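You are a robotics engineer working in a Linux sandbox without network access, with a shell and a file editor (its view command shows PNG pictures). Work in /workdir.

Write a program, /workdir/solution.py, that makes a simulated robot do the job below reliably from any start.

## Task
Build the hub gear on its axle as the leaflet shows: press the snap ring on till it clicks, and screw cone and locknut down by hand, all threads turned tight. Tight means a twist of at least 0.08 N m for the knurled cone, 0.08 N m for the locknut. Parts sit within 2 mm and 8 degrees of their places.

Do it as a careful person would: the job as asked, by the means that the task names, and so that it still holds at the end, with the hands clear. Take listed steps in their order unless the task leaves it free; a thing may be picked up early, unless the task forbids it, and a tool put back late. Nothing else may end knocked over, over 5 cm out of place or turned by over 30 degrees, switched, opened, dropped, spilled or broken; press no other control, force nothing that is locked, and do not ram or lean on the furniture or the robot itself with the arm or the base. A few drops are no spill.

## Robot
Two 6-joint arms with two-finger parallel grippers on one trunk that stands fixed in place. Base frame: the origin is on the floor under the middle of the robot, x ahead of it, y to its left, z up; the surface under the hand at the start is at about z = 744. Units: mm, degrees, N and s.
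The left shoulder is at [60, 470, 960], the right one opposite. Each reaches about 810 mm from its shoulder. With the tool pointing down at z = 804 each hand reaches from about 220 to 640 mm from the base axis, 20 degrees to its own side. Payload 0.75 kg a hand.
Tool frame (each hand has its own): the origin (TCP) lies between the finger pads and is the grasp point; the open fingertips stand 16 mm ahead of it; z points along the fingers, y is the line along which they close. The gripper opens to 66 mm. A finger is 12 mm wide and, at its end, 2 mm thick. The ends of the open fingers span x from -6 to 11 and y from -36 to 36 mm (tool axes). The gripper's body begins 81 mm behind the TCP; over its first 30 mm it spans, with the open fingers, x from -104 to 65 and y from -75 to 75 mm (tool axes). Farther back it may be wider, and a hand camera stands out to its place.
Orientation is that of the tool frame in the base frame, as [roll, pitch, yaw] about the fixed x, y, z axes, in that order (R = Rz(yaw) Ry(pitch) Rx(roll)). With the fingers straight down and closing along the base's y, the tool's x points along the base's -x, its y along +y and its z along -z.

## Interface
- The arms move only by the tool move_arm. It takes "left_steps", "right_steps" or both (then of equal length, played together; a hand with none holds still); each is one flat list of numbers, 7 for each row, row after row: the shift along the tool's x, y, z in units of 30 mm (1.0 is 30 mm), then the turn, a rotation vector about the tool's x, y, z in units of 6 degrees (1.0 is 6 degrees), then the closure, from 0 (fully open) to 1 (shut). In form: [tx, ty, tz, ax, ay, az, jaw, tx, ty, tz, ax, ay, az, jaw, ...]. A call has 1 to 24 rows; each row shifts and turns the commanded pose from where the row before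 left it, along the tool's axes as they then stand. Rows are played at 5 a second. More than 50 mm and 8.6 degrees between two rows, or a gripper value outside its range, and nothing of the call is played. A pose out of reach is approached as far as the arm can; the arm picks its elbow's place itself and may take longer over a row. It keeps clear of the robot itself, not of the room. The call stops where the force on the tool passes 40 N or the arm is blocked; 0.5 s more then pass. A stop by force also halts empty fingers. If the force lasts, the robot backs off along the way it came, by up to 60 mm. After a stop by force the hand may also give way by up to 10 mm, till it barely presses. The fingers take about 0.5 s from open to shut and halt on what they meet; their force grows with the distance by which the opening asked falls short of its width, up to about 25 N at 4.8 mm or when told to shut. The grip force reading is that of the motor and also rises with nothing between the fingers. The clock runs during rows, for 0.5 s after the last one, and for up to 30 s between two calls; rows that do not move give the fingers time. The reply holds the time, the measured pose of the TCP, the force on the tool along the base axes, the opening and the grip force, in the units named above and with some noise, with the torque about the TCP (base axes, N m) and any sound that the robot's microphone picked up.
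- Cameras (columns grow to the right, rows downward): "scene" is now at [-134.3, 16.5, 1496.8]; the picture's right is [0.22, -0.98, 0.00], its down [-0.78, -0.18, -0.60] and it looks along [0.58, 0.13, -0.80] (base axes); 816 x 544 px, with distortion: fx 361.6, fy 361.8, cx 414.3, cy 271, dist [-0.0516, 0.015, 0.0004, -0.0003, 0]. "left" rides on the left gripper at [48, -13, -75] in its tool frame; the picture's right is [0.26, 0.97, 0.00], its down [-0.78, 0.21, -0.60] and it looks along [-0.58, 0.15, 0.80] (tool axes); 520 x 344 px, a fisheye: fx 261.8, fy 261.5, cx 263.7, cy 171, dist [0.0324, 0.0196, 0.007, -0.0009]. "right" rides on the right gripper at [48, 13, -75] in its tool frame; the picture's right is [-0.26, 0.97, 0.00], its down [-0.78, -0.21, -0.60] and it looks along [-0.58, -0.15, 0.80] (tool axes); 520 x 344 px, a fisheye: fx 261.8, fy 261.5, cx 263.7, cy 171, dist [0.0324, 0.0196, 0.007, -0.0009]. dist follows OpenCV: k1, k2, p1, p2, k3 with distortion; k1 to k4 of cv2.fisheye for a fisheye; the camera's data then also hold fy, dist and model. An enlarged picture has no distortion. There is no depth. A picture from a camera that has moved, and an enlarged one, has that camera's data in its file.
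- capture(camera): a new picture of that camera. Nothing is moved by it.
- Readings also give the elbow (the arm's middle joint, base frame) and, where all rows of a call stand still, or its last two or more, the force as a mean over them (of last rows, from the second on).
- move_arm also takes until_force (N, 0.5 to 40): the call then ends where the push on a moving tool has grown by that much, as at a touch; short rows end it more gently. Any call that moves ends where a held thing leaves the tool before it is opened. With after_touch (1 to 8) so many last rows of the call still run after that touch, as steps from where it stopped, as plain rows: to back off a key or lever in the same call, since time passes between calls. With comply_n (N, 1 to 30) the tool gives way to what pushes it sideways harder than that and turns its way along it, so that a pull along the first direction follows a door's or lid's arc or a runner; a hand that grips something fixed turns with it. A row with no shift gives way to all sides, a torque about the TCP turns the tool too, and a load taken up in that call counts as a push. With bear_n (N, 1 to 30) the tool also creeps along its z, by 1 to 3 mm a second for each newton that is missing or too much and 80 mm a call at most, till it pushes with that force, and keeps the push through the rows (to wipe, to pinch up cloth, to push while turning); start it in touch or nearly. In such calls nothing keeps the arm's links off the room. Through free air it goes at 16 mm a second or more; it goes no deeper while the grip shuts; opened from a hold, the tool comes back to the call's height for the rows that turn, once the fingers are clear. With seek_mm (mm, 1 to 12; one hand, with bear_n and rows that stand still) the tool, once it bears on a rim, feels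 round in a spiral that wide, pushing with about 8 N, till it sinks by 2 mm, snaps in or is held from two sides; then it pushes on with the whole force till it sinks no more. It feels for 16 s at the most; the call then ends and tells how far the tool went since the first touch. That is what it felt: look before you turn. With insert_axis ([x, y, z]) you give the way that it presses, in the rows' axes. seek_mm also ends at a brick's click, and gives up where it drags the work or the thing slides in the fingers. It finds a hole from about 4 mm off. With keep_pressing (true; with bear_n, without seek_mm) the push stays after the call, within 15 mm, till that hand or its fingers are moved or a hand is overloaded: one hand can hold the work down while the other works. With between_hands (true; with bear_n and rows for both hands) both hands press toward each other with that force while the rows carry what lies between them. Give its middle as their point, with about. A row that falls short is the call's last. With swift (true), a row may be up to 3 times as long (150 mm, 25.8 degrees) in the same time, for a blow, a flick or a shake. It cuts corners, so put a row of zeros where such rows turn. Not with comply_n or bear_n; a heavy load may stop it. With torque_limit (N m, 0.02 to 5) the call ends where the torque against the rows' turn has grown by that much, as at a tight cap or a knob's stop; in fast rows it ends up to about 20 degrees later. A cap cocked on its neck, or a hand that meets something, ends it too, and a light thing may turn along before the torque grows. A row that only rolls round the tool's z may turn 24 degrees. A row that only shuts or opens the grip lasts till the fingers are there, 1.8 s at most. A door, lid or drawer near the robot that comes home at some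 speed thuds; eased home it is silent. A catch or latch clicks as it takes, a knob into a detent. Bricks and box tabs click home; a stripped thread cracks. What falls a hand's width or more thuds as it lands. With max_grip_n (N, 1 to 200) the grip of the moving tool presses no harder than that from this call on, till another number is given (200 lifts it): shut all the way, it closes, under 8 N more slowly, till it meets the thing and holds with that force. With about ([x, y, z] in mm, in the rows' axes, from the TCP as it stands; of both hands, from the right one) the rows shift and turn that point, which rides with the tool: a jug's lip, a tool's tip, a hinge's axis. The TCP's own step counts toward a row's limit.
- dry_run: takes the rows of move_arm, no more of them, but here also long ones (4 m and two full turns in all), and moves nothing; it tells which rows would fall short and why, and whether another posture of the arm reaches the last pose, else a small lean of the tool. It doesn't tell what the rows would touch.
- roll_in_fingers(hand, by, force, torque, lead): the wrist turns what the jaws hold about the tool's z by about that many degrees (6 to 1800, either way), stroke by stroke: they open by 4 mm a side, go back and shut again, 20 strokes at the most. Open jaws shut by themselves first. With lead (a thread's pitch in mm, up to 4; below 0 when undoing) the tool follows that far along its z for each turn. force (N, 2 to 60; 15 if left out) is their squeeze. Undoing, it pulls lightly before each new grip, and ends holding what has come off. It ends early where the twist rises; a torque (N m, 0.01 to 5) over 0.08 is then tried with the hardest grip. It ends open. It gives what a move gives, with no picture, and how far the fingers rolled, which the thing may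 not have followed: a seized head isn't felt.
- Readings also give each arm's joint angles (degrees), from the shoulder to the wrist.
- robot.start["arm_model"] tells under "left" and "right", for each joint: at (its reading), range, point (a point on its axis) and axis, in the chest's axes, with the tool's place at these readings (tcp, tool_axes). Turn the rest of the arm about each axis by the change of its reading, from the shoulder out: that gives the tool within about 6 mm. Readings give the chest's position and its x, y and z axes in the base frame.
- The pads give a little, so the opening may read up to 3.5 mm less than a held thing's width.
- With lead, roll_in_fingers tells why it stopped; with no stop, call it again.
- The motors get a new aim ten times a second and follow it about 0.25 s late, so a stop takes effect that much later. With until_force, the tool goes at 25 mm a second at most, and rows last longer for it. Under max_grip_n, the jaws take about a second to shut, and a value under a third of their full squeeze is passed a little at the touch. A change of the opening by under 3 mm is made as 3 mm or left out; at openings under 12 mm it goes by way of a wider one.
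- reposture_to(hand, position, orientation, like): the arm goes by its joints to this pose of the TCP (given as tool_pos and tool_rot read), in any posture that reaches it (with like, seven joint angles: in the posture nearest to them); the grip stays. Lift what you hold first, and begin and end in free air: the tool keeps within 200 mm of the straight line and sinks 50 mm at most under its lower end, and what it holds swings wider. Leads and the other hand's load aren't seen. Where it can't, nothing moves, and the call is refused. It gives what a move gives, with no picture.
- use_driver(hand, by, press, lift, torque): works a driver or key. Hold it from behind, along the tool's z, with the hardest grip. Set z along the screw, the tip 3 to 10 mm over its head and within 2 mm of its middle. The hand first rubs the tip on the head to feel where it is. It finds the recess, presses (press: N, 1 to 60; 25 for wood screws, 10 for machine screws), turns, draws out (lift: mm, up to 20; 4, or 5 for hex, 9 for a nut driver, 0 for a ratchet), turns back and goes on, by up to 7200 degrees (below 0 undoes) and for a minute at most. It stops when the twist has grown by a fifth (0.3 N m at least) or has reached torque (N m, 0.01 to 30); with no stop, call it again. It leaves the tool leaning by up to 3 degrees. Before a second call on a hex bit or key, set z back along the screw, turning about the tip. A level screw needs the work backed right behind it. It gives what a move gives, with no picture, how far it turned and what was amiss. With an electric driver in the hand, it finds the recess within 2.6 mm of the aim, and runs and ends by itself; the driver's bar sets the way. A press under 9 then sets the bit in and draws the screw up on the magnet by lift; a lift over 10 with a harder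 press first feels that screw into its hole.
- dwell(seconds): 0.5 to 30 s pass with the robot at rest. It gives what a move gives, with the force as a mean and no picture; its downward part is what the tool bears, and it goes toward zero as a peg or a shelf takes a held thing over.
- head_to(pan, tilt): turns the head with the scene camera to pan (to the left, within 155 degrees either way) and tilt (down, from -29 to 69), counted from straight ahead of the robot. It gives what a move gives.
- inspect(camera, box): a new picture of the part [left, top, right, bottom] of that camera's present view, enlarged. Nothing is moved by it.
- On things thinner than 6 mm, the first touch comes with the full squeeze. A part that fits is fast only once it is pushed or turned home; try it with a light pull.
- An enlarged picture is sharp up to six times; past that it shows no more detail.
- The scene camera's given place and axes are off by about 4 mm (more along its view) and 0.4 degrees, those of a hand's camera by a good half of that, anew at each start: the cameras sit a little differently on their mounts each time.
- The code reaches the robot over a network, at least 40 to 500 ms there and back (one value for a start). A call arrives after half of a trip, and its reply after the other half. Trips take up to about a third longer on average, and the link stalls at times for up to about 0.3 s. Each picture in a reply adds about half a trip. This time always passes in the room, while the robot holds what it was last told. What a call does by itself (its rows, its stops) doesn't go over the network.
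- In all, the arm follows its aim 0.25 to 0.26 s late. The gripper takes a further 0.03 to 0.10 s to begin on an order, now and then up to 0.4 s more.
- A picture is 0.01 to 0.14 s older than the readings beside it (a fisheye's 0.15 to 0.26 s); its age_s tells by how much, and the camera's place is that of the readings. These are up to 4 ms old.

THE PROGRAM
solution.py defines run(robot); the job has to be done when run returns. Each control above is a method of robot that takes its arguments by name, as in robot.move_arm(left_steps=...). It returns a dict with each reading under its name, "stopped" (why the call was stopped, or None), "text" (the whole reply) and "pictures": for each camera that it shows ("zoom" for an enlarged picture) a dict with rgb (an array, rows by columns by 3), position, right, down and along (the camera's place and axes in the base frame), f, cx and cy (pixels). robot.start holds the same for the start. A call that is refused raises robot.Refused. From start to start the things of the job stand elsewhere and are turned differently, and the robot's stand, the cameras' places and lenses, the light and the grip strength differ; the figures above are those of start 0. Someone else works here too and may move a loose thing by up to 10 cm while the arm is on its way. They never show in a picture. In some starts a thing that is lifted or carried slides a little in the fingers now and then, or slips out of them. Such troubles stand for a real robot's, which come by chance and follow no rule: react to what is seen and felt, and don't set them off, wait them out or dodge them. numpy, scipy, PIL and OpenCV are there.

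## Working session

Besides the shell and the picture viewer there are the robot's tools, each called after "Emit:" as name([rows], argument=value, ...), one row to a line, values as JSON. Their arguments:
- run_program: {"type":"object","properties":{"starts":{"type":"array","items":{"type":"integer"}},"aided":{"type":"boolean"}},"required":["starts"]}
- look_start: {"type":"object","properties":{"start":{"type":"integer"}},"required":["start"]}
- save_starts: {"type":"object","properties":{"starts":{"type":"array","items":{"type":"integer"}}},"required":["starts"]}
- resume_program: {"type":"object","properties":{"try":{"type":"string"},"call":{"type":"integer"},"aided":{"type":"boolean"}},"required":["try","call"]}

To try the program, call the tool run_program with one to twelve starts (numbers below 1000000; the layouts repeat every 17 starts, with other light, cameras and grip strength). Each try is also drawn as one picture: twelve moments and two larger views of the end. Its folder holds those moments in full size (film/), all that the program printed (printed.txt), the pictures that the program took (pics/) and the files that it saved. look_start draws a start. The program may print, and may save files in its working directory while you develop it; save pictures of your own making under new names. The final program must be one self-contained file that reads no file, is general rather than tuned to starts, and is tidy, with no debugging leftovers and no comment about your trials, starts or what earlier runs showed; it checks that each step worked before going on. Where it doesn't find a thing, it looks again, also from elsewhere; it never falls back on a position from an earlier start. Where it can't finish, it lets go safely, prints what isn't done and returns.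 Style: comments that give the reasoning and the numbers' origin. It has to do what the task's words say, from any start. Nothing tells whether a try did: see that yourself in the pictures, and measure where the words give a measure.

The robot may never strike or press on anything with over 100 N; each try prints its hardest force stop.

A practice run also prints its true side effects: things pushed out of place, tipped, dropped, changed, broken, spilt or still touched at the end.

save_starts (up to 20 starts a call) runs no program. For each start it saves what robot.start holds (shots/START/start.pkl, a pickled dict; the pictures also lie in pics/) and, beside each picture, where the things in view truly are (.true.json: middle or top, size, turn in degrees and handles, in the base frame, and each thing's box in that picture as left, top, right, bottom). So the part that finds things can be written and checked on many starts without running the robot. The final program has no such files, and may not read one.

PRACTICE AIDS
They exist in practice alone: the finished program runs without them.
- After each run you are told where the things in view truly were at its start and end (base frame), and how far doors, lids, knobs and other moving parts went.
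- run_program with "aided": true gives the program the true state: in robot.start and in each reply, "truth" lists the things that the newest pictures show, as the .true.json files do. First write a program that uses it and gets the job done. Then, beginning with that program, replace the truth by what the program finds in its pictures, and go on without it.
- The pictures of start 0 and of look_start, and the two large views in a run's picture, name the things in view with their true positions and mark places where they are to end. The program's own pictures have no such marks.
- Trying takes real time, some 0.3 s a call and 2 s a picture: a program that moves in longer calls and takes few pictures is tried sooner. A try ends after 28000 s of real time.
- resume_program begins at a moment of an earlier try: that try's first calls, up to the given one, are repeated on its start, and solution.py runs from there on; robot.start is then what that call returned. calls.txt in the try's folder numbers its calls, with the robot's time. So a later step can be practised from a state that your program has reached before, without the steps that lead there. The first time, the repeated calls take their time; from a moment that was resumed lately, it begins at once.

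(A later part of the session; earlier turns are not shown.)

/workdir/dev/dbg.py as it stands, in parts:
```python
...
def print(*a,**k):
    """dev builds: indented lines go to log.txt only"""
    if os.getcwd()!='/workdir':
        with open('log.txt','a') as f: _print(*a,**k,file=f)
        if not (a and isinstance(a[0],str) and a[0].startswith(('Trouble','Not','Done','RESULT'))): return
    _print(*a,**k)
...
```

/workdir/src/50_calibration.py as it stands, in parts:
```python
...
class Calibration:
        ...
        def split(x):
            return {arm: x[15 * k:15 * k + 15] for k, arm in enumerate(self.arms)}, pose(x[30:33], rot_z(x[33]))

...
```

```bash
cd /workdir; for s in 33 36 39 41; do echo "=== $s"; grep -n -B16 -A14 "NOT SEATED bronze" runs/049_start$s/log.txt | cut -c1-200 | head -50; done
```

```text
=== 33
224-== checkpoint 11_593 call 593
225-  choose bronze clutch direct 3.6 pick 0.9 seat 2.3 lean 0
226-    loose bronze clutch score 0.65 lean 0 [ 0.26 -1.02 -2.64] [316.46  10.16 743.93]
227-  pick bronze clutch right cost 3.6 b 180 tilt -4 turn 90 lift 2.0 slope 0
228-    approach [ 0.3 -1.3  1. ] [-0.2 -0.2 -0. ] [-0.3 -0.  -0.2] [-0.4  0.   0.4] elbow 67 [ 0.16 -0.14  1.  ]
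229-    shut: miss [-0.19 -0.37  0.37] 
230-    shut: width 20.5 of 22
231-    held bronze clutch score 0.70 w 20.5 [ 0.11  0.26  0.15 -0.1   0.06 -0.02]
232-    held bronze clutch score 0.71 w 20.5 [-0.01  0.04 -0.1  -0.03 -0.05 -0.02]
233-    stand 0.82 n 191 [-0.08 -0.85  0.42  0.02  0.07  0.06]
234-    approach [ 0.6 -0.1 -0.6] [0.2 0.1 0.2] [-0.2  0.6  0.6] [0.  0.  0.3] elbow 49 [-0.11  0.14  1.  ]
235-    sink 51:0.0 47:-0.4 42:-1.0 38:-0.0 33:-1.0 29:-0.4 24:0.4 20:0.8 17:-0.0 12:0.4 8:0.2 4:0.9 -0:1.4 -2:3.0 -3:4.5 [ 0.   -0.07]
236-    attempt 0: above 1.3 lift 2.0 mouth 54
237-    held bronze clutch score 0.68 w 20.5 [ 0.07  0.01 -0.12  0.04  0.13  0.04]
238-    check bronze clutch score 0.70 [-0.15 -0.21  5.09 -3.99 -0.7   0.9 ]
239-    check bronze clutch score 0.73 [-0.51  0.37  5.03 -3.95 -0.71  0.65]
240:NOT SEATED bronze clutch
241-== checkpoint 11_642 call 642
242-  choose bronze clutch direct 4.6 pick 2.3 seat 2.3 lean 4
243-    loose bronze clutch score 0.66 lean 3 [ 0.63 -0.39  0.11] [432.76 -35.56 810.7 ]
244-  pick bronze clutch right cost 4.4 b 186 tilt -10 turn 90 lift 2.0 slope 0
245-    approach [ 0.3 -1.9 -0.7] [ 0.1 -1.  -0.1] [ 0.2  0.2 -0.2] [-0.7  1.1  0.3] elbow 59 [0.02 0.14 1.  ]
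246-    shut: miss [-1.3   0.08  0.33] 
247-    shut: width 20.5 of 22
248-    held bronze clutch score 0.68 w 20.5 [-0.24  0.31  0.13 -0.86  0.13  4.37]
249-    held bronze clutch score 0.70 w 20.5 [-0.1   0.03  0.07 -0.12 -0.34 -0.16]
250-    stand 0.85 n 162 [ 0.18 -0.53  0.52  0.09  0.14 -0.08]
251-    approach [-1.   0.1  1.2] [-0.   0.2  0.3] [-0.2  0.5 -0.1] [ 0.1  0.2 -0.4] elbow 60 [-0.07  0.14  1.  ]
252-    sink 51:0.0 46:0.9 42:-0.2 38:-0.5 33:-0.3 29:0.2 25:0.1 20:0.7 16:0.5 12:0.4 8:-0.3 4:0.1 -0:1.6 -2:3.1 -3:4.4 [0.29 0.39]
253-    attempt 0: above 1.1 lift 2.0 mouth 54
254-    held bronze clutch score 0.71 w 20.5 [ 0.1  -0.05 -0.08  0.18  0.25  0.2 ]
=== 36
221-== checkpoint 11_572 call 572
222-  choose bronze clutch direct 3.5 pick 1.2 seat 2.3 lean 0
223-    loose bronze clutch score 0.61 lean 0 [ 0.43 -0.53 -0.92] [382.09 -37.86 748.96]
224-  pick bronze clutch right cost 3.5 b 192 tilt -10 turn 90 lift 2.0 slope 0
225-    approach [-0.  -0.7 -0.3] [-0.2 -0.2  0. ] [-0.1  0.2  0.2] [ 0.3 -0.5  0.6] elbow 77 [ 0.19 -0.14  1.  ]
226-    shut: miss [ 0.63 -0.04  0.55] 
227-    shut: width 20.7 of 22
228-    held bronze clutch score 0.71 w 20.7 [ 0.36  0.16 -0.06 -1.06 -0.01  3.84]
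229-    held bronze clutch score 0.72 w 20.7 [-0.03 -0.    0.01 -0.04 -0.03 -0.01]
230-    stand 0.82 n 154 [ 0.48 -0.17  0.38  0.01  0.02 -0.07]
231-    approach [-0.5 -1.6 -2. ] [-0.5 -0.8 -0.7] [0.8 0.1 1.2] [-0.1  1.   1.2] elbow 60 [-0.08  0.14  1.  ]
232-    sink 52:0.0 48:2.3 45:-0.2 41:0.2 37:-0.2 32:0.6 28:0.5 24:0.8 21:0.9 17:0.6 13:1.3 10:0.4 6:1.3 3:1.1 -1:2.3 -3:4.1 [-0.23  0.28]
233-    attempt 0: above 1.5 lift 2.0 mouth 54
234-    held bronze clutch score 0.68 w 20.7 [-0.05 -0.04  0.07  0.17 -0.23 -0.22]
235-    check bronze clutch score 0.68 [-0.54 -0.13  5.4  -0.09  3.63  4.3 ]
236-    check bronze clutch score 0.68 [-0.86  0.14  4.97 -0.2   3.25  0.32]
237:NOT SEATED bronze clutch
238-== checkpoint 11_624 call 624
239-  choose bronze clutch direct 3.7 pick 1.4 seat 2.3 lean 3
240-    loose bronze clutch score 0.67 lean 3 [ 0.13 -0.38  0.43] [478.8  -79.58 811.75]
241-  pick bronze clutch right cost 3.8 b 186 tilt -10 turn 90 lift 2.0 slope 0
242-    redo [0.9 0.2 0.8] [ 0.4 -0.8  0.5] [ 0.  -1.6 -0.6]
243-    redo [ 0.1 -0.  -0.1] [ 0.3 -0.7  1.1] [-0.3 -1.2  0.9]
244-    approach [-0.3 -0.5  0.7] [ 0.6 -1.3  1. ] [-0.1 -0.2  0.4] [ 0.2  0.5 -0.5] elbow 58 [ 0.01 -0.14  1.  ]
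245-    shut: miss [-0.16  0.52 -0.54] 
246-    shut: width 20.4 of 22
247-    held bronze clutch score 0.66 w 20.4 [ 0.01  0.03  0.41  0.18  0.1  -0.21]
248-    held bronze clutch score 0.72 w 20.4 [ 0.    0.02 -0.13 -0.03 -0.22 -0.03]
249-    stand 0.83 n 155 [ 0.38 -0.46  0.32  0.08  0.02 -0.05]
250-    approach [0.6 0.4 2.4] [-0.1  0.   0.7] [-0.3  0.7 -0.1] [-0.6 -0.2  0. ] elbow 60 [-0.08  0.14  1.  ]
251-    sink 51:0.0 47:-0.5 42:-0.0 38:0.3 33:-0.1 29:0.4 25:-0.1 20:-0.2 16:0.1 11:0.2 7:0.8 3:0.4 -1:2.5 -3:1.5 [0.11 0.3 ]
=== 39
200-== checkpoint 11_517 call 517
201-  choose bronze clutch direct 3.8 pick 1.2 seat 2.4 lean 10
202-    loose bronze clutch score 0.73 lean 11 [ 0.17 -0.98 -1.34] [381.09 -18.71 746.47]
203-  pick bronze clutch right cost 3.7 b 282 tilt -16 turn 0 lift 2.0 slope 0
204-    approach [ 0.4 -0.6  1. ] [-0.4 -0.1  0.2] [ 0.2  0.7 -0.1] [ 0.4 -0.6 -0.3] elbow 66 [0.15 0.14 1.  ]
205-    shut: miss [ 0.74 -0.06 -0.33] 
206-    shut: width 20.6 of 22
207-    held bronze clutch score 0.69 w 20.6 [ 0.84  0.42  0.28 -2.56  1.87  2.38]
208-    held bronze clutch score 0.64 w 20.6 [-0.03 -0.02  0.17  1.17  0.04 -4.54]
209-    stand 0.89 n 109 [-0.03 -0.13  0.19  0.05 -0.01 -0.08]
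210-    approach [ 0.6 -0.4  0.4] [0.  0.3 0.5] [0.2 0.5 0.4] [ 0.   0.1 -0.3] elbow 64 [-0.06  0.14  1.  ]
211-    sink 51:0.0 46:-0.3 42:-0.4 37:0.1 33:-0.4 28:-0.4 24:-0.4 19:-0.4 15:-0.2 10:-0.5 6:-0.5 1:0.2 -1:1.8 -2:3.4 -3:4.5 [0.67 0.01]
212-    attempt 0: above 1.3 lift 2.0 mouth 54
213-    held bronze clutch score 0.64 w 20.6 [ 0.03 -0.09 -0.1  -0.61  0.12  4.74]
214-    check bronze clutch score 0.71 [ 0.28 -0.25  5.44 -2.16 -1.66  4.89]
215-    check bronze clutch score 0.73 [ 0.04  0.09  5.56 -2.14 -1.84  5.04]
216:NOT SEATED bronze clutch
217-== checkpoint 11_566 call 566
218-  choose bronze clutch direct 4.3 pick 1.8 seat 2.4 lean 3
219-    loose bronze clutch score 0.73 lean 3 [ 0.28 -0.5  -0.22] [486.15 -75.9  811.57]
220-  pick bronze clutch right cost 4.2 b 186 tilt -10 turn 90 lift 2.0 slope 0
221-    approach [ 0.1 -0.4 -0.8] [0.2 0.2 1.1] [-0.4  0.2  0.4] [ 0.2  0.7 -0.7] elbow 59 [ 0.02 -0.14  1.  ]
222-    shut: miss [-0.35  0.68 -0.75] 
223-    shut: width 20.6 of 22
224-    held bronze clutch score 0.70 w 20.6 [ 0.08  0.21  0.18  0.68  0.16 -5.38]
225-    held bronze clutch score 0.70 w 20.6 [-0.04 -0.01  0.01 -0.05 -0.21  0.08]
226-    stand 0.86 n 160 [ 0.05 -0.09  0.22  0.02  0.    0.  ]
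227-    approach [0.  0.2 0.6] [-0.1 -0.2  0.2] [ 0.4  0.7 -0.1] [-0.1  0.3  0.1] elbow 55 [-0.09  0.14  1.  ]
228-    sink 51:0.0 47:-0.4 42:-0.2 38:0.1 33:-0.0 29:-0.3 24:0.1 20:0.4 16:0.2 11:-0.4 7:-0.3 2:-0.2 -0:1.8 -2:3.5 [ 0.47 -0.22]
229-    attempt 0: above 1.4 lift 2.0 mouth 54
230-    held bronze clutch score 0.71 w 20.6 [ 0.04 -0.01 -0.06 -0.67  0.2   4.45]
231-    check bronze clutch score 0.72 [ 0.09 -0.5   5.23 -3.34 -1.94 -0.57]
232-    check bronze clutch score 0.73 [-0.33 -0.03  5.22 -3.51 -1.83  3.97]
233:NOT SEATED bronze clutch
234-== checkpoint 11_615 call 615
235-  choose bronze clutch direct 4.6 pick 2.2 seat 2.4 lean 4
236-    loose bronze clutch score 0.75 lean 4 [ 0.35 -0.44  0.11] [485.94 -75.89 811.59]
237-  pick bronze clutch right cost 4.7 b 186 tilt -10 turn 90 lift 2.0 slope 0
238-    approach [ 0.8 -0.3  0.5] [-0.1 -0.3  0.2] [ 0.2  0.4 -1. ] [0.  0.1 0.2] elbow 57 [0.01 0.14 1.  ]
239-    shut: miss [-0.03  0.05  0.22] 
240-    shut: width 20.3 of 22
241-    held bronze clutch score 0.68 w 20.3 [-0.01  0.26  0.29  0.61 -0.02 -4.65]
242-    held bronze clutch score 0.68 w 20.3 [-0.03  0.02 -0.03 -0.04 -0.21 -0.02]
243-    stand 0.86 n 160 [-0.11 -0.1   0.42  0.05  0.11 -0.04]
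244-    approach [-0.7  0.  -1.1] [0.5 0.3 1.1] [0.5 0.2 0.6] [-0.   0.3  0.3] elbow 55 [-0.09  0.14  1.  ]
245-    sink 51:0.0 47:-0.3 42:0.2 38:0.4 34:-0.5 29:-0.3 25:0.3 21:0.4 16:0.2 12:0.1 8:-0.2 3:-0.7 0:1.2 -2:0.3 [-0.09 -0.19]
246-    attempt 0: above -1.2 lift 2.0 mouth 54
247-    held bronze clutch score 0.65 w 20.3 [ 0.03 -0.15  0.01 -0.29  0.13  5.02]
=== 41
247-    held bronze clutch score 0.71 w 20.7 [-0.15  0.19  0.14 -0.37 -0.14 -0.22]
248-    held bronze clutch score 0.65 w 20.7 [-0.13 -0.03  0.31 -0.02  0.04 -0.19]
249-    stand 0.91 n 101 [ 0.43 -0.05  0.27  0.08  0.01  0.01]
250-    approach [-5.5 -0.6 -7.7] [-2.9  0.3 -1.5] [ 0.2  0.7 -0.1] [1.8 1.1 2.6] elbow 48 [-0.09  0.14  1.  ]
251-    sink 54:0.0 49:3.1 48:3.8 [1.59 2.79]
252-    attempt 0: above 51.5 lift 2.0 mouth 54
253-    held bronze clutch score 0.65 w 20.7 [-0.02 -0.01  0.04 -0.05  0.05  0.27]
254-    stand 0.91 n 96 [ 0.32 -0.01  0.55  0.09 -0.06  0.  ]
255-    redo [-1.1  0.9 -3.8] [-1.8  1.9 -2.9] [-1.5  0.4 -1. ]
256-    redo [-2.4  0.9 -5.9] [-2.4 -0.3 -0.3] [-1.3 -0.2  0. ]
257-    approach [0.4 0.2 3.4] [-0.2  0.6  0.8] [0.1 0.2 0. ] [-0.1  1.   0.5] elbow 51 [-0.09  0.14  1.  ]
258-    sink 52:0.0 47:0.1 43:0.1 38:-0.9 34:-1.0 29:-1.2 25:-1.3 20:-1.1 16:-0.9 11:-1.9 7:-1.5 2:-0.8 0:1.2 -2:2.7 -3:4.1 [0.5  0.58]
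259-    attempt 1: above 1.1 lift 2.0 mouth 54
260-    held bronze clutch score 0.62 w 20.7 [ 0.04  0.04 -0.19 -0.01 -0.03 -0.05]
261-    check bronze clutch score 0.69 [ 0.    0.38  4.8   2.56 -2.1   0.13]
262-    check bronze clutch score 0.74 [-0.45  0.84  4.69  2.57 -2.59  0.15]
263:NOT SEATED bronze clutch
264-== checkpoint 11_723 call 723
265-  choose bronze clutch direct 5.6 pick 2.3 seat 3.2 lean 4
266-    loose bronze clutch score 0.65 lean 3 [ 0.49 -0.36  0.83] [480.34 -26.21 811.43]
267-  pick bronze clutch right cost 5.7 b 192 tilt -16 turn 90 lift 2.0 slope 0
268-    approach [-0.3 -2.1  1.4] [0.4 0.2 2.1] [ 0.2 -0.5 -0.3] [-0.   1.1 -1.6] elbow 60 [ 0.03 -0.14  1.  ]
269-    shut: miss [-0.8   0.69 -1.64] 
270-    shut: width 20.7 of 22
271-    held bronze clutch score 0.60 w 20.6 [-0.31  0.08  0.79  0.57  0.15 -0.79]
272-    held bronze clutch score 0.64 w 20.6 [-0.02 -0.02  0.06  0.09  0.06 -0.44]
273-    stand 0.89 n 101 [ 0.26  0.04  0.4  -0.03 -0.21 -0.03]
274-    redo [-3.3 -0.1 -4.5] [-1.1  0.7 -0.8] [-0.9  1.4  0. ]
275-    redo [ 1.2 -0.6  1.6] [1.3 0.4 2.8] [-0.8  1.9  0.1]
276-    approach [ 0.1 -0.2  2.4] [0.  0.9 1.5] [ 0.4  0.7 -0.4] [-0.9 -0.4 -0.6] elbow 51 [-0.09  0.14  1.  ]
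277-    sink 50:0.0 46:0.4 42:0.8 38:0.4 34:1.9 31:1.6 28:1.9 26:0.4 22:0.9 18:1.9 16:1.3 12:1.8 10:0.5 6:1.0 2:0.5 -1:2.0 -2:3.4 -3:3.4 [0.64 0.08]
```

```bash
cd /workdir; cat src/40_arm.py
```

```text
# ---------------------------------------------------------------------------------------------
# The arms. Link lengths and joint ranges are those of robot.start["arm_model"]. Joints are
# counted waist, shoulder, elbow, forearm roll, wrist pitch, wrist roll, as for the right arm.
# ---------------------------------------------------------------------------------------------

UPPER_ARM, FOREARM, HAND, CRANK = 305.85, 300.0, 199.8, 11.228
SHOULDERS = {"left": np.array([60.0, 470.0, 960.0]), "right": np.array([60.0, -470.0, 960.0])}
OPENING = 66.0
RUN_UP = 27.0  # a fine approach begins so far over its goal
# By how much each joint trails its aim, whichever way it moves; refined while the arm works.
FRICTION = np.array([0.2, 0.75, 0.4, 0.06, 0.06, 0.2])
STIFFNESS = np.array([50, 290, 250, 11, 42, 11])  # N m/rad, from how far the joints give under a push


def forward(side, q):
    fore = rot_z(q[0]) @ rot_y(q[1] + q[2])
    wrist = SHOULDERS[side] + rot_z(q[0]) @ rot_y(q[1] + CRANK)[:, 2] * UPPER_ARM + fore[:, 2] * FOREARM
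    R = fore @ rot_z(q[3]) @ rot_y(q[4]) @ rot_z(q[5])
    return pose(wrist + HAND * R[:, 2], R)


def joints(side, T):
    """The elbow-up joint angles for one tool pose or many; NaN where it is out of reach."""
    x, y, z = np.moveaxis(T[..., :3, 3] - HAND * T[..., :3, 2] - SHOULDERS[side], -1, 0)
    cosine = (x * x + y * y + z * z - UPPER_ARM ** 2 - FOREARM ** 2) / (2 * UPPER_ARM * FOREARM)
    bend, waist = np.arccos(np.where(np.abs(cosine) > 1, np.nan, cosine)), np.arctan2(y, x)
    upper = np.arctan2(np.hypot(x, y), z) - np.arctan2(FOREARM * np.sin(bend), UPPER_ARM + FOREARM * cosine)
    cw, sw, cp, sp = (f(a)[..., None] for a in (waist, upper + bend) for f in (np.cos, np.sin))
    out, across, up = cw * T[..., 0, :3] + sw * T[..., 1, :3], cw * T[..., 1, :3] - sw * T[..., 0, :3], T[..., 2, :3]
    down, along = cp * out - sp * up, sp * out + cp * up  # the tool's axes as the forearm sees them
    return np.stack([waist, upper - CRANK * DEG, bend + CRANK * DEG, np.arctan2(across[..., 2], down[..., 2]),
                     np.arccos(np.clip(along[..., 2], -1, 1)), np.arctan2(along[..., 1], -along[..., 0])], -1) / DEG


def room(q):
    """Degrees left to the nearest joint limit. The elbow stays bent, so that it can still correct,
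    and the wrist stays off its singular straight pose."""
    low, high = np.array([-170, -100, 22, -165, 15, -168]), np.array([170, 67, 170, 165, 120, 168])
    return np.nan_to_num(np.minimum(q - low, high - q).min(-1), nan=-1.0)


def loads(q):
    """The levers that gravity has on the shoulder, elbow and wrist pitch, each about 1 at most."""
    fore = rot_y(q[1] + q[2])
    hand = (fore @ rot_z(q[3]) @ rot_y(q[4]))
    wrist = hand[1, 1] * hand[0, 2] - hand[0, 1] * hand[1, 2]
    elbow = fore[0, 2] + 0.25 * hand[0, 2]
    return np.array([0, 0.6 * math.sin((q[1] + CRANK) * DEG) + 0.4 * elbow, elbow,
                     fore[1, 2] * hand[0, 2] - fore[0, 2] * hand[1, 2], wrist, 0])


def to_pixels(picture, points):
    """Where points, given in the camera's own axes, fall in its plain picture."""
    x, y, z = np.asarray(points, float).T
    k = picture["dist"]
    if picture.get("model") == "fisheye":
        t = np.arctan2(np.hypot(x, y), z)
        stretch = t * (1 + k[0] * t ** 2 + k[1] * t ** 4 + k[2] * t ** 6 + k[3] * t ** 8) / (np.hypot(x, y) + 1e-9)
    else:
        r2 = (x * x + y * y) / z ** 2
        stretch = (1 + k[0] * r2 + k[1] * r2 ** 2) / z
    return np.stack([picture["f"] * x * stretch + picture["cx"], picture["f"] * y * stretch + picture["cy"]], 1)


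def box_around(picture, camera, points, margin):
    """The box of the plain picture that holds these points with a margin (mm), or None."""
    local = apply(inverse(camera), np.atleast_2d(points))
    if local[:, 2].min() < 15:
        return None
    pixels = to_pixels(picture, np.vstack([local + margin * np.array(d) for d in
                                           ((1, 0, 0), (-1, 0, 0), (0, 1, 0), (0, -1, 0))]))
    size = np.array(picture["rgb"].shape[1::-1])
    low, high = np.clip(pixels.min(0), 0, size), np.clip(pixels.max(0), 0, size)
    return [int(round(v)) for v in (*low, *high)] if (high - low).min() > 10 else None


class Trouble(Exception):
    """A step did not work out."""


class Arm:
    """One arm. Its poses are true ones: the readings, corrected by the calibration. The joints are
    soft, so each aim is set ahead by the sag and the friction that the joint will trail by."""

    def __init__(self, robot, side):
        self.robot, self.side = robot, side
        self.lens = robot.start["pictures"][side]
        model = robot.start["arm_model"][side]
        start = pose(robot.start[side + "_tool_pos"], np.array(model["tool_axes"]).T)
        self.given_mount = inverse(start) @ camera_pose(self.lens)
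        self.errors = np.zeros(15)  # joint offsets (6), flex under gravity (3), camera mount (6)
        self.trail = np.stack([np.zeros(6), FRICTION], 1)
        self.doubt = np.tile(np.diag([0.2, 0.1]) ** 2, (6, 1, 1))
        self.opening, self.heard = OPENING, ""
        self.part = self.held = None  # what it holds, and that thing's pose in the tool frame
        self.rest_pose = pose([300, 0.92 * SHOULDERS[side][1], 1010], rot_y(180))
        self.read(robot.start)
        self.restart()

    def read(self, reply):
        self.reply = reply
        R = Rotation.from_euler("xyz", reply[self.side + "_tool_rot"], degrees=True).as_matrix()
        q = joints(self.side, pose(reply[self.side + "_tool_pos"], R))
        self.q = self.q if np.isnan(q).any() else q
        self.width = reply[self.side + "_gripper_width"]
        self.twist = -float(R[:, 2] @ reply[self.side + "_torque"])  # against rolling clockwise
        self.heard += str(reply.get("heard") or "")
        if reply.get("heard"): print('    heard', reply["heard"])  #dbg

    def bend(self, q, errors=None):
        errors = self.errors if errors is None else errors
        return errors[:6] + loads(q) * [0, errors[6], errors[7], errors[8], errors[8], 0]

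    def mount(self, errors=None):
        errors = self.errors if errors is None else errors
        return self.given_mount @ pose(errors[9:12], rot(errors[12:15]))

    def true_pose(self, q, errors=None):
        return forward(self.side, q + self.bend(q, errors))

    @property
    def tool(self):
        return self.true_pose(self.q)

    @property
    def camera(self):
        return self.tool @ self.mount()

    def fingers(self, grow):
        """The fingers as a hider. Their pads give, so on a part they stand wider than they read."""
        return fingers_shape(self.width + 1.3 * (self.part is not None)), self.tool, grow

    def hiders(self, grow):
        return [self.fingers(grow)] + ([] if self.part is None else [(self.part.kind.shape, self.tool @ self.held, 0.7)])

    def outline(self, width):
        """Points on the hand and on what it holds (tool frame)."""
        points = hand_points(width)
        return points if self.part is None else np.vstack([points, apply(self.held, self.part.kind.rims)])

    def readings_for(self, T):
        q = joints(self.side, T)
        return q - self.bend(q - self.bend(q))

    def sag(self, q):
        return loads(q) * [0, 1.5, 0.5, 0.0, 0.0, 0] + self.trail[:, 0]

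    def learn(self, before):
        """A Kalman step on the sag and the friction of each joint that has just moved freely. The
        robot's own inverse kinematics scatters the joints by 0.05 to 0.2 degrees."""
        miss = self.q - self.want
        for j, scatter in enumerate((0.05, 0.12, 0.2, 0.12, 0.2, 0.15)):
            moved = (self.q[j] - before[j]) * self.way[j]
            if moved > 0.4:
                h = np.array([1.0, -self.way[j]])
                P = self.doubt[j] + np.diag([0.01 + 0.002 * min(moved, 20), 0.003]) ** 2
                gain = P @ h / (h @ P @ h + scatter ** 2)
                self.trail[j] += gain * np.clip(miss[j], -0.6, 0.6)
                self.doubt[j] = P - np.outer(gain, h @ P)

    def rates(self, q, point):
        """By how many mm a point of the tool moves for a degree of each joint."""
        here = apply(self.true_pose(q), point)
        return np.stack([apply(self.true_pose(q + 0.1 * e), point) - here for e in np.eye(6)], 1) / 0.1

    def bearing_down(self, q, point, force):
        """Where to aim the joints so that, held up at q, a point of the tool pushes straight down.
        Merely aiming lower would also push outward, with more than half of that force."""
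        return q - force * self.rates(q, point)[2] / 1000 / DEG ** 2 / STIFFNESS

    def send(self, aims, opening=None, rest=0, **options):
        """Run the motors' aim through these poses, then rest for so many rows."""
        self.opening = self.opening if opening is None else opening
        rows = []
        for aim in aims:
            whole = pose_step(aim, self.aim)
            for left in range(int(max(norm(whole[:3]) / 49, norm(whole[3:]) / 8.4)) + 1, 0, -1):
                # The robot rounds each row to 0.1 mm and 0.01 degrees; so is it here, to keep count.
                step = pose_step(inverse(self.aim) @ aim, np.eye(4)) / left
                shift, turn = step[:3].round(1), step[3:].round(2)
                rows.append([*(shift / 30), *(turn / 6)])
                self.aim = self.aim @ pose(shift, rot(turn))
        rows += [[0.0] * 6] * rest
        closure = float(np.clip(1 - self.opening / OPENING, 0, 1))
        for k in range(0, len(rows), 24):
            steps = [float(v) for row in rows[k:k + 24] for v in (*row, closure)]
            self.read(self.robot.move_arm(**{self.side + "_steps": steps}, **options))
            if self.reply["stopped"]:
                print('STOPPED', self.reply["stopped"], self.reply["text"][:300])  #dbg
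                self.restart()
                raise Trouble(f"the {self.side} arm was stopped: {self.reply['stopped']}")

    def lead(self, q):
        """The aim that brings the joints from where they were last wanted to these readings."""
        # A waist that is to stay gets no lead, or it would creep on.
        moving = np.abs(q - self.want) > [0.06, 0.01, 0.01, 0.01, 0.01, 0.01]
        self.way, self.want = np.where(moving, np.sign(q - self.want), self.way * [0, 1, 1, 1, 1, 1]), q
        return forward(self.side, q - self.sag(q) + self.trail[:, 1] * self.way)

    def restart(self):
        """At the start and after a stop, the robot's aim is the pose that it measures."""
        self.want, self.way, self.aim = self.q, np.zeros(6), forward(self.side, self.q)

    def room(self, T):
        return room(joints(self.side, T) - self.errors[:6])

    def astray(self):
        """A pose beyond a joint's range changes the robot's aim without a word; it shows as a miss."""
        miss = pose_step(self.tool, self.wanted)
        if norm(miss[:3]) > 12 or norm(miss[3:]) > 3: print('    miss', miss)  #dbg
        return norm(miss[:3]) > 14 or norm(miss[3:]) > 4

    @property
    def wanted(self):
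        return self.true_pose(self.want)

    def line(self, goal, start=None, step=30.0):
        """Joint readings along a straight line."""
        start = self.wanted if start is None else start
        way = pose_step(goal, start)
        count = int(max(norm(way[:3]) / step, norm(way[3:]) / 6)) + 1
        return [self.readings_for(stepped(start, way * (k + 1) / count)) for k in range(count)]

    def go(self, path, opening=None, rest=1):
        """Move through a list of joint readings, one a row."""
        if np.isnan(path).any():
            raise Trouble("a pose is out of reach")
        before = self.q
        self.send([self.lead(q) for q in path], opening, rest)
        self.learn(before)

    def jump(self, T):
        """Go by the joints to a pose in free air. This also makes the aim exactly known again."""
        self.aim = self.lead(self.readings_for(T))
        rpy = Rotation.from_matrix(self.aim[:3, :3]).as_euler("xyz", degrees=True)
        self.read(self.robot.reposture_to(hand=self.side, position=self.aim[:3, 3].tolist(), orientation=rpy.tolist(),
                                          like=list(self.reply[self.side + "_joint angles"])))

    def rise(self, height, rest=1):
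        self.go(self.line(shifted(self.wanted, height * UP), step=8), rest=rest)

    def shift(self, way):
        self.send([shifted(self.aim, way)])
        self.want = self.q

    def slants(self, goal):
        """Lines over a goal, nearly upright, each with how poorly the arm follows it. A joint that
        stops sticks in its friction and no longer answers to corrections, so the waist has to keep
        turning, and the elbow about as fast as the shoulder."""
        q = self.readings_for(goal)
        out, across = polar(1, q[0]), polar(1, q[0] + 90)
        per_out, per_up = (q - self.readings_for(shifted(goal, -e)) for e in (out, UP))
        best = np.clip(-(per_up[2] - 0.9 * per_up[1]) / (per_out[2] - 0.9 * per_out[1]), -0.22, 0.22)
        lines = [(UP + share * best * out + side * across, 8 * (1 - share) * abs(best) + 8 * (0.14 - abs(side)))
                 for share in (1, 0.5, 0) for side in (0.14, -0.14, 0.07, -0.07)]
        return [(line, cost + 100 * (self.room(shifted(goal, RUN_UP * line)) < -0.9)) for line, cost in lines]

    def approach(self, goal, point, line, beyond=0.0):
        """Bring a point of the tool down a line to where it is in the goal pose, to about 0.3 mm.
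        Each new orientation lands the hand up to a mm off, so the last steps are plain shifts, long
        enough to keep the joints sliding. About 0.7 of a miss carries over to the next step."""
        target = apply(goal, point)
        for redo in range(3):
            top = shifted(goal, RUN_UP * line)
            if norm(apply(self.wanted, point) - apply(top, point)) > 1:
                self.go(self.line(top, step=10.0), rest=0)
            self.go([self.readings_for(shifted(goal, 18 * line))])
            mended = np.zeros(3)
            trace = []  #dbg
            axes = np.array([polar(1, self.q[0]), polar(1, self.q[0] + 90), UP])  #dbg
            for height, lower in ((18, 12), (12, 6), (6, -beyond)):
                miss = apply(self.tool, point) - target - height * line
                trace.append((axes @ miss).round(1))  #dbg
                if height == 6 and norm(miss[:2]) > 1.2 and redo < 2:
                    break
                step = np.clip(0.75 * miss - 0.1 * mended * [1, 1, 0], -4, 4)
                mended += step
                self.shift((max(lower, 0) - height) * line + min(lower, 0) * UP - step)
            else:
                print('    approach', *trace, (axes @ (apply(self.tool, point) - target + beyond * UP)).round(1), 'elbow', round(self.q[2]), axes @ line)  #dbg
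                return
            print('    redo', *trace)  #dbg

    def look(self, points, margin):
        """An enlarged picture of what lies around these points, or None if they are out of view. The
        place that comes with a picture differs from the arm's readings by up to a mm. The moves go by
        the readings, so the picture must too, and by fresh ones, since the joints creep."""
        self.send([], rest=1)
        box = box_around(self.lens, self.camera, points, margin)
        if box is None:
            return None
        picture = self.robot.inspect(camera=self.side, box=box)["pictures"]["zoom"]
        return View(picture, self.camera)
```

```bash
cd /workdir; cat > dev/g1.py <<'E'
import sys,glob,re
name=sys.argv[1]
for pat in sys.argv[2:]:
  for f in sorted(glob.glob(f'runs/{pat}_start*/log.txt')):
    on=False; out=[]
    for l in open(f):
        if l.startswith('  pick') or l.startswith('  choose'):
            on=name in l
            if on and l.startswith('  pick'): out.append('|'+' '.join(l.split()[-12:]).replace('slope 0',''))
        elif on and 'attempt' in l: out.append('a'+l.split('above')[1].split()[0])
        elif on and 'check' in l: out.append('c'+re.sub(r'\s+',' ',l.split('score')[1].strip()))
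        elif on and ('NOT' in l or 'Trouble' in l): out.append(l.strip())
        elif l.startswith('  stroke'): on=False
    print(f.split('/')[1],' '.join(out))
E
python3 dev/g1.py clutch 044 045 046 047 048 049 | cut -c1-420
```

```text
044_start26 Traceback (most recent call last):
  File "/workdir/dev/g1.py", line 11, in <module>
    elif on and 'check' in l: out.append('c'+re.sub(r'\s+',' ',l.split('score')[1].strip()))
                                                               ~~~~~~~~~~~~~~~~^^^
IndexError: list index out of range
```

```bash
cd /workdir; sed -i "s/'check' in l/'  check ' in l/" dev/g1.py; python3 dev/g1.py clutch 044 045 046 047 048 049 | cut -c1-420
```

```text
044_start26 
045_start30 |clutch right cost 2.7 b 90 tilt 8 turn 0 lift 2.0 a1.3 c0.71 [0.08 0.17 1.43 0.15 0.1 3.94]
045_start31 |clutch left cost 2.7 b 78 tilt 8 turn 0 lift 2.0 a0.3 c0.69 [-0.05 -0.27 1.8 -0.21 0.07 0.63]
045_start32 |clutch right cost 3.6 b 6 tilt 14 turn 90 lift 2.0 a1.6 c0.69 [ 0.29 -0.36 1.41 0.12 -0.24 -4.41]
045_start33 |clutch right cost 3.4 b 276 tilt 14 turn 180 lift 2.0 a-0.3 c0.69 [ 0.55 -0.43 1.78 0. -0.02 1.52]
045_start34 |clutch left cost 2.6 b 180 tilt 2 turn 270 lift 2.0 a2.0 c0.66 [ 0.28 -0.13 1.31 -0.21 -0.04 4.3 ]
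045_start35 |clutch right cost 3.7 b 282 tilt 14 turn 180 lift 2.0 a51.7 a50.2 a2.5 a2.1 c0.70 [ 0.58 -0.35 6.17 -1.68 -1.15 0.04] NOT SEATED bronze clutch
045_start36 |clutch right cost 3.4 b 12 tilt 14 turn 90 lift 2.0 a1.9 c0.70 [ 0.66 0.5 1.79 0.06 -0.05 1.11]
045_start37 
046_start30 
046_start31 
046_start32 
046_start34 
046_start35 
047_start30 |cost 2.9 b 90 tilt 8 turn 0 lift 2.0  a-0.8 c0.68 [ 0.87 -0.56 1.12 0.12 0.23 -4.35]
047_start31 |cost 2.9 b 84 tilt -4 turn 180 lift 2.0  a-1.4 c0.67 [-0.98 -0.48 1.25 -0.56 -0.32 3.5 ]
047_start33 
047_start34 |cost 3.0 b 186 tilt 2 turn 90 lift 1.0  a0.9 c0.68 [-1.23 -0.57 1.17 0.1 -0.58 -2.3 ]
047_start35 |cost 3.9 b 96 tilt -10 turn 180 lift 2.0  a50.3 a-3.1 c0.63 [-1.18 -0.35 0.8 0.02 -0.64 1.14]
047_start37 
048_start31 
048_start33 
048_start34 
048_start37 
049_start31 |cost 3.0 b 252 tilt -4 turn 0 lift 2.0  a-2.3 c0.71 [-0.46 -0.3 0.8 -0.22 -0.03 0.37]
049_start33 |cost 3.6 b 180 tilt -4 turn 90 lift 2.0  a1.3 c0.70 [-0.15 -0.21 5.09 -3.99 -0.7 0.9 ] c0.73 [-0.51 0.37 5.03 -3.95 -0.71 0.65] NOT SEATED bronze clutch |cost 4.4 b 186 tilt -10 turn 90 lift 2.0  a1.1 c0.66 [-0.35 0.06 0.72 0.35 0.08 0.12]
049_start35 |cost 3.9 b 102 tilt -10 turn 180 lift 2.0  a-0.1 c0.65 [-0.46 -0.07 0.43 -0.21 -0.2 -0.95]
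049_start36 |cost 3.5 b 192 tilt -10 turn 90 lift 2.0  a1.5 c0.68 [-0.54 -0.13 5.4 -0.09 3.63 4.3 ] c0.68 [-0.86 0.14 4.97 -0.2 3.25 0.32] NOT SEATED bronze clutch |cost 3.8 b 186 tilt -10 turn 90 lift 2.0  a-1.3 c0.64 [-0.14 0.38 0.9 -0.06 -0.27 2.9 ]
049_start37 
049_start38 |cost 3.4 b 192 tilt -4 turn 90 lift 2.0  a-0.4 c0.67 [ 0.07 0.24 0.49 0.12 -0.12 4.44]
049_start39 |cost 3.7 b 282 tilt -16 turn 0 lift 2.0  a1.3 c0.71 [ 0.28 -0.25 5.44 -2.16 -1.66 4.89] c0.73 [ 0.04 0.09 5.56 -2.14 -1.84 5.04] NOT SEATED bronze clutch |cost 4.2 b 186 tilt -10 turn 90 lift 2.0  a1.4 c0.72 [ 0.09 -0.5 5.23 -3.34 -1.94 -0.57] c0.73 [-0.33 -0.03 5.22 -3.51 -1.83 3.97] NOT SEATED bronze clutch |cost 4.7 b 186 tilt -10 turn 90 lift 2.0  a-1.2 c0.69 [-0.53 -0.58 0.32 -0.33 0.09 0.97]
049_start40 |cost 4.9 b 180 tilt -16 turn 90 lift 2.0  a0.6 c0.68 [ 0.28 0.3 1.32 0.37 -0.31 4.17]
049_start41 |cost 4.9 b 192 tilt -16 turn 90 lift 2.0  a51.5 a1.1 c0.69 [ 0. 0.38 4.8 2.56 -2.1 0.13] c0.74 [-0.45 0.84 4.69 2.57 -2.59 0.15] NOT SEATED bronze clutch |cost 5.7 b 192 tilt -16 turn 90 lift 2.0  a-0.0 c0.68 [ 0.04 -0.05 0.97 0.04 -0.02 -1.46]
049_start42 |cost 2.9 b 84 tilt 2 turn 0 lift 2.0  a-1.8 c0.72 [-0.01 -0.37 0.95 0.02 -0.13 -1.57]
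```

```bash
cd /workdir; for k in sprocket snap "ball ring" "gear ring" "dust" ; do echo "#### $k"; python3 dev/g1.py "$k" 049 | cut -c1-420; done
```

```text
#### sprocket
049_start31 |cost 4.1 b 228 tilt -28 turn 120 lift 0.0  a38.9 a-0.6 c0.75 [-0.27 -1.01 1.49 0.82 0.1 0.04] |cost 7.5 b 208 tilt -28 turn 240 lift 0.0  a6.2 a-1.0 c0.91 [ 0.3 -0.45 1.5 -0.06 0.23 -0.03]
049_start33 |cost 2.1 b 24 tilt 14 turn 120 lift 0.0  a-1.3 c0.76 [ 0.3 0.11 0.3 0.4 -0.3 -0.65] |cost 5.5 b 138 tilt 14 turn 240 lift 0.0  a6.8 a6.2 a-0.6 c0.90 [ 0.31 -0.55 1.19 0.16 -0.09 -0.06]
049_start35 |cost 2.0 b 114 tilt -10 turn 240 lift 0.0  a-1.5 c0.82 [-0.38 -0.15 0.77 -0.24 -0.07 0.11] |cost 5.6 b 125 tilt 14 turn 120 lift 0.0  a6.8 a6.8 a6.5 a6.6 a0.6 c0.92 [ 0.44 -0.33 1.87 0.16 -0.12 0.01]
049_start36 |cost 2.0 b 252 tilt 14 turn 240 lift 0.0  a-1.0 c0.82 [ 0.45 -0.09 1. 0.21 -0.46 -0. ] |cost 5.7 b 125 tilt 20 turn 120 lift 0.0  a-0.8 c0.92 [ 0.38 0.46 1.45 0.06 -0.09 -0.01]
049_start37 
049_start38 |cost 1.7 b 24 tilt 8 turn 120 lift 0.0  a-0.8 c0.73 [ 0.34 -0.11 0.32 0.32 -0.35 -0.06] |cost 4.4 b 277 tilt -4 turn 240 lift 2.0  a-0.4 c0.74 [0.1 0.03 1. 0.19 0.17 0.08]
049_start39 |cost 2.2 b 18 tilt 14 turn 120 lift 0.0  a4.9 a-1.0 c0.78 [ 0.38 0.04 0.42 0.32 -0.39 0.18] |cost 5.8 b 125 tilt 20 turn 240 lift 0.0  a7.0 a6.4 a7.4 a7.3 a6.8 a6.5 a6.3 a6.5 a6.3 a6.2 Trouble: the three-lug sprocket has tipped in the fingers. a1.6 |cost 6.3 b 346 tilt -4 turn 240 lift 2.0  a-0.2 c0.88 [ 0.37 -0.15 1.07 -0.13 -0.09 -0.01]
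049_start40 |cost 3.4 b 264 tilt 20 turn 120 lift 0.0  a-1.0 c0.77 [ 0.48 -0.3 0.71 -0.27 -0.36 -0.12] |cost 7.7 b 208 tilt -28 turn 240 lift 0.0  a5.9 a-1.0 c0.89 [-0.04 -0.76 1.46 0. -0.05 -0.05]
049_start41 |cost 2.8 b 258 tilt 20 turn 240 lift 0.0  a-1.2 c0.76 [ 0.16 0.18 0.91 0.26 -0.32 -0.17] |cost 6.5 b 138 tilt 26 turn 120 lift 2.0  a4.9 a-0.8 c0.91 [ 0.09 -0.37 1.81 0.15 -0.1 -0.01]
049_start42 |cost 1.5 b 240 tilt 2 turn 0 lift 0.0  a-0.3 c0.82 [-0.14 -0.23 1.51 0.23 0.22 -0.01] |cost 3.8 b 443 tilt 2 turn 120 lift 2.0  Trouble: the right arm was stopped: stopped in row 12 (right hand): the held thing left the tool; the commanded pose is now the measured one. Trouble: a place cannot be looked at. Trouble: a place cannot be looked at. Trouble: a place cannot be looked at. Trouble: a place cannot
#### snap
049_start31 |cost 6.3 b 138 tilt -16 turn 282 lift 1.5  a0.6 c0.89 [ 0.56 -0. 3.34 -0.83 2.05 0.01]
049_start33 |cost 5.2 b 108 tilt -10 turn 60 lift 1.5  a0.6 c0.89 [ 0.32 -0.23 1.86 0.26 -0.25 0. ]
049_start35 |cost 6.1 b 168 tilt 14 turn 84 lift 1.5  a1.6 a0.8 a1.5 a1.4 a1.6 a1.4 a1.4 c0.91 [-0.04 -0.23 2.17 0.14 -0.02 0. ]
049_start36 |cost 5.8 b 342 tilt -10 turn 120 lift 1.5  a-1.0 c0.92 [ 0.36 0.09 3.28 -0.91 0.92 0.02]
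049_start37 
049_start38 |cost 5.0 b 42 tilt -4 turn 120 lift 1.5  a0.6 c0.87 [ 0.16 -0.02 2.04 1.03 -0.67 0. ]
049_start39 |cost 5.5 b 150 tilt 14 turn 222 lift 1.5  a-0.7 c0.90 [ 0.05 -0.01 2.03 0.09 -0.15 0. ]
049_start40 |cost 8.6 b 162 tilt -22 turn 252 lift 1.5  a0.5 a0.2 a0.2 a-0.4 c0.94 [ 0.19 -0.52 2.43 0.69 -1.04 -0.03]
049_start41 |cost 6.6 b 72 tilt -16 turn 30 lift 1.5  a-1.1 c0.89 [ 0.64 0.11 3.19 -0.42 1.08 0.01]
049_start42 
#### ball ring
049_start31 |cost 2.7 b 120 tilt -10 turn 246 lift 0.0  a-0.3 c0.81 [-0.15 0.25 1.66 -0.16 -0.59 -0. ]
049_start33 |cost 4.9 b 318 tilt 32 turn 276 lift 0.0  a0.3 c0.69 [-0.3 -0.65 2.35 -0.06 0.13 -0.02]
049_start35 |cost 4.3 b 318 tilt 26 turn 258 lift 0.0  a0.0 c0.74 [ 0.34 -0.23 1.62 0.09 -0.06 -0.02]
049_start36 |cost 10.2 b 114 tilt -46 turn 306 lift 0.0  a8.8 a4.0 a4.5 a-0.1 c0.82 [-0.5 0.27 1.8 0.13 0.36 -0. ]
049_start37 
049_start38 |cost 5.1 b 72 tilt -22 turn 348 lift 0.0  a3.8 a-0.5 c0.76 [ 0.76 -0.55 0.87 0. -0.81 -0. ]
049_start39 |cost 8.0 b 132 tilt -40 turn 252 lift 0.0  a10.4 a-0.7 c0.81 [-0.52 -0.72 1.08 0.45 -0.26 0. ]
049_start40 |cost 2.6 b 114 tilt -10 turn 318 lift 0.0  a-0.5 c0.76 [ 0.28 -0.33 1.34 -0.28 -0.61 -0.01]
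049_start41 |cost 6.3 b 132 tilt -34 turn 252 lift 0.0  a3.7 a-1.2 c0.83 [ 0.4 -0.08 1.13 0.27 -0.04 0. ]
049_start42 |cost 3.1 b 240 tilt -16 turn 186 lift 0.0  a-0.6 c0.73 [ 0.35 0.09 1.1 -0.25 -0.86 0. ]
#### gear ring
049_start31 |cost 2.2 b 210 tilt 8 turn 180 lift 0.0  a-1.3 c0.74 [-1.24 -1.02 0.62 -0.03 0.02 -0.34]
049_start33 |cost 3.6 b 204 tilt 20 turn 180 lift 0.0  a0.1 c0.77 [-1.11 0.23 0.35 -0.49 -0.05 0.01]
049_start35 |cost 3.6 b 210 tilt 26 turn 180 lift 0.0  a-0.8 c0.81 [-1.18 -0.06 1. 0. -0.09 0.21]
049_start36 |cost 3.1 b 150 tilt 20 turn 0 lift 0.0  a-1.0 |cost 3.2 b 84 tilt -16 turn 180 lift 0.0  a-0.5 c0.75 [ 0.72 -0.85 1.42 0.21 -0.38 0.2 ]
049_start37 |cost 7.5 b 246 tilt 44 turn 0 lift 0.0  a-1.8 |cost 6.4 b 342 tilt 38 turn 180 lift 0.0  a-1.0 c0.86 [-0.84 -1.22 1.07 0.24 0.09 -0.49]
049_start38 |cost 2.9 b 210 tilt 14 turn 180 lift 0.0  a-1.1 c0.76 [-0.57 -0.75 0.72 -0.14 -0.08 0.09]
049_start39 |cost 6.0 b 24 tilt -34 turn 180 lift 0.0  a0.2 c0.67 [-0.05 0.72 1.21 -0.14 0.12 0.42]
049_start40 |cost 2.1 b 270 tilt 8 turn 180 lift 0.0  a-0.9 c0.75 [-0.38 -0.46 0.68 -0.13 -0.08 -0.01]
049_start41 |cost 4.3 b 210 tilt 26 turn 180 lift 0.0  a55.7 a56.3 a69.8 a-0.9 c0.80 [-1.08 -1. 1.54 -0.15 -0.08 0. ]
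049_start42 |cost 3.9 b 30 tilt 26 turn 180 lift 0.0  a-0.9 c0.74 [-0.47 0.16 1.14 -0.25 -0.11 -0.05]
#### dust
049_start31 |cost 5.5 b 186 tilt -28 turn 36 lift 0.0  a-0.1 c0.89 [-0.02 0.74 1.42 0.49 -0.27 -0. ]
049_start33 |cost 3.0 b 246 tilt -10 turn 282 lift 0.0  a7.3 a8.0 a-0.8 c0.92 [ 0.04 0. 1.44 0.03 -0.04 0. ]
049_start35 |cost 2.8 b 180 tilt -10 turn 228 lift 0.0  a-0.5 c0.90 [ 0.28 0.49 1.42 0.06 -0.29 0. ]
049_start36 |cost 2.8 b 42 tilt 14 turn 210 lift 0.0  a-0.3 c0.86 [ 0.03 -0.16 2. 0.12 -0.07 -0. ]
049_start37 
049_start38 |cost 2.4 b 42 tilt 8 turn 342 lift 0.0  a0.2 c0.90 [ 0.19 0.31 1.65 -0.03 0.07 -0. ]
049_start39 |cost 2.9 b 36 tilt 14 turn 336 lift 0.0  a-0.2 c0.85 [ 0.43 0.57 1.92 0.14 0.02 -0. ]
049_start40 |cost 5.2 b 180 tilt -28 turn 6 lift 0.0  a7.1 a0.3 c0.96 [ 0.43 -0.02 1.89 0.18 0.03 0. ]
049_start41 |cost 3.4 b 60 tilt 20 turn 198 lift 0.0  a-0.4 c0.84 [ 0.59 0.74 1.91 0.12 0.01 -0. ]
049_start42 |cost 2.3 b 42 tilt 2 turn 132 lift 0.0  a-0.1 c0.86 [ 0.71 -0.03 1.58 0.42 -0.11 0. ]
```

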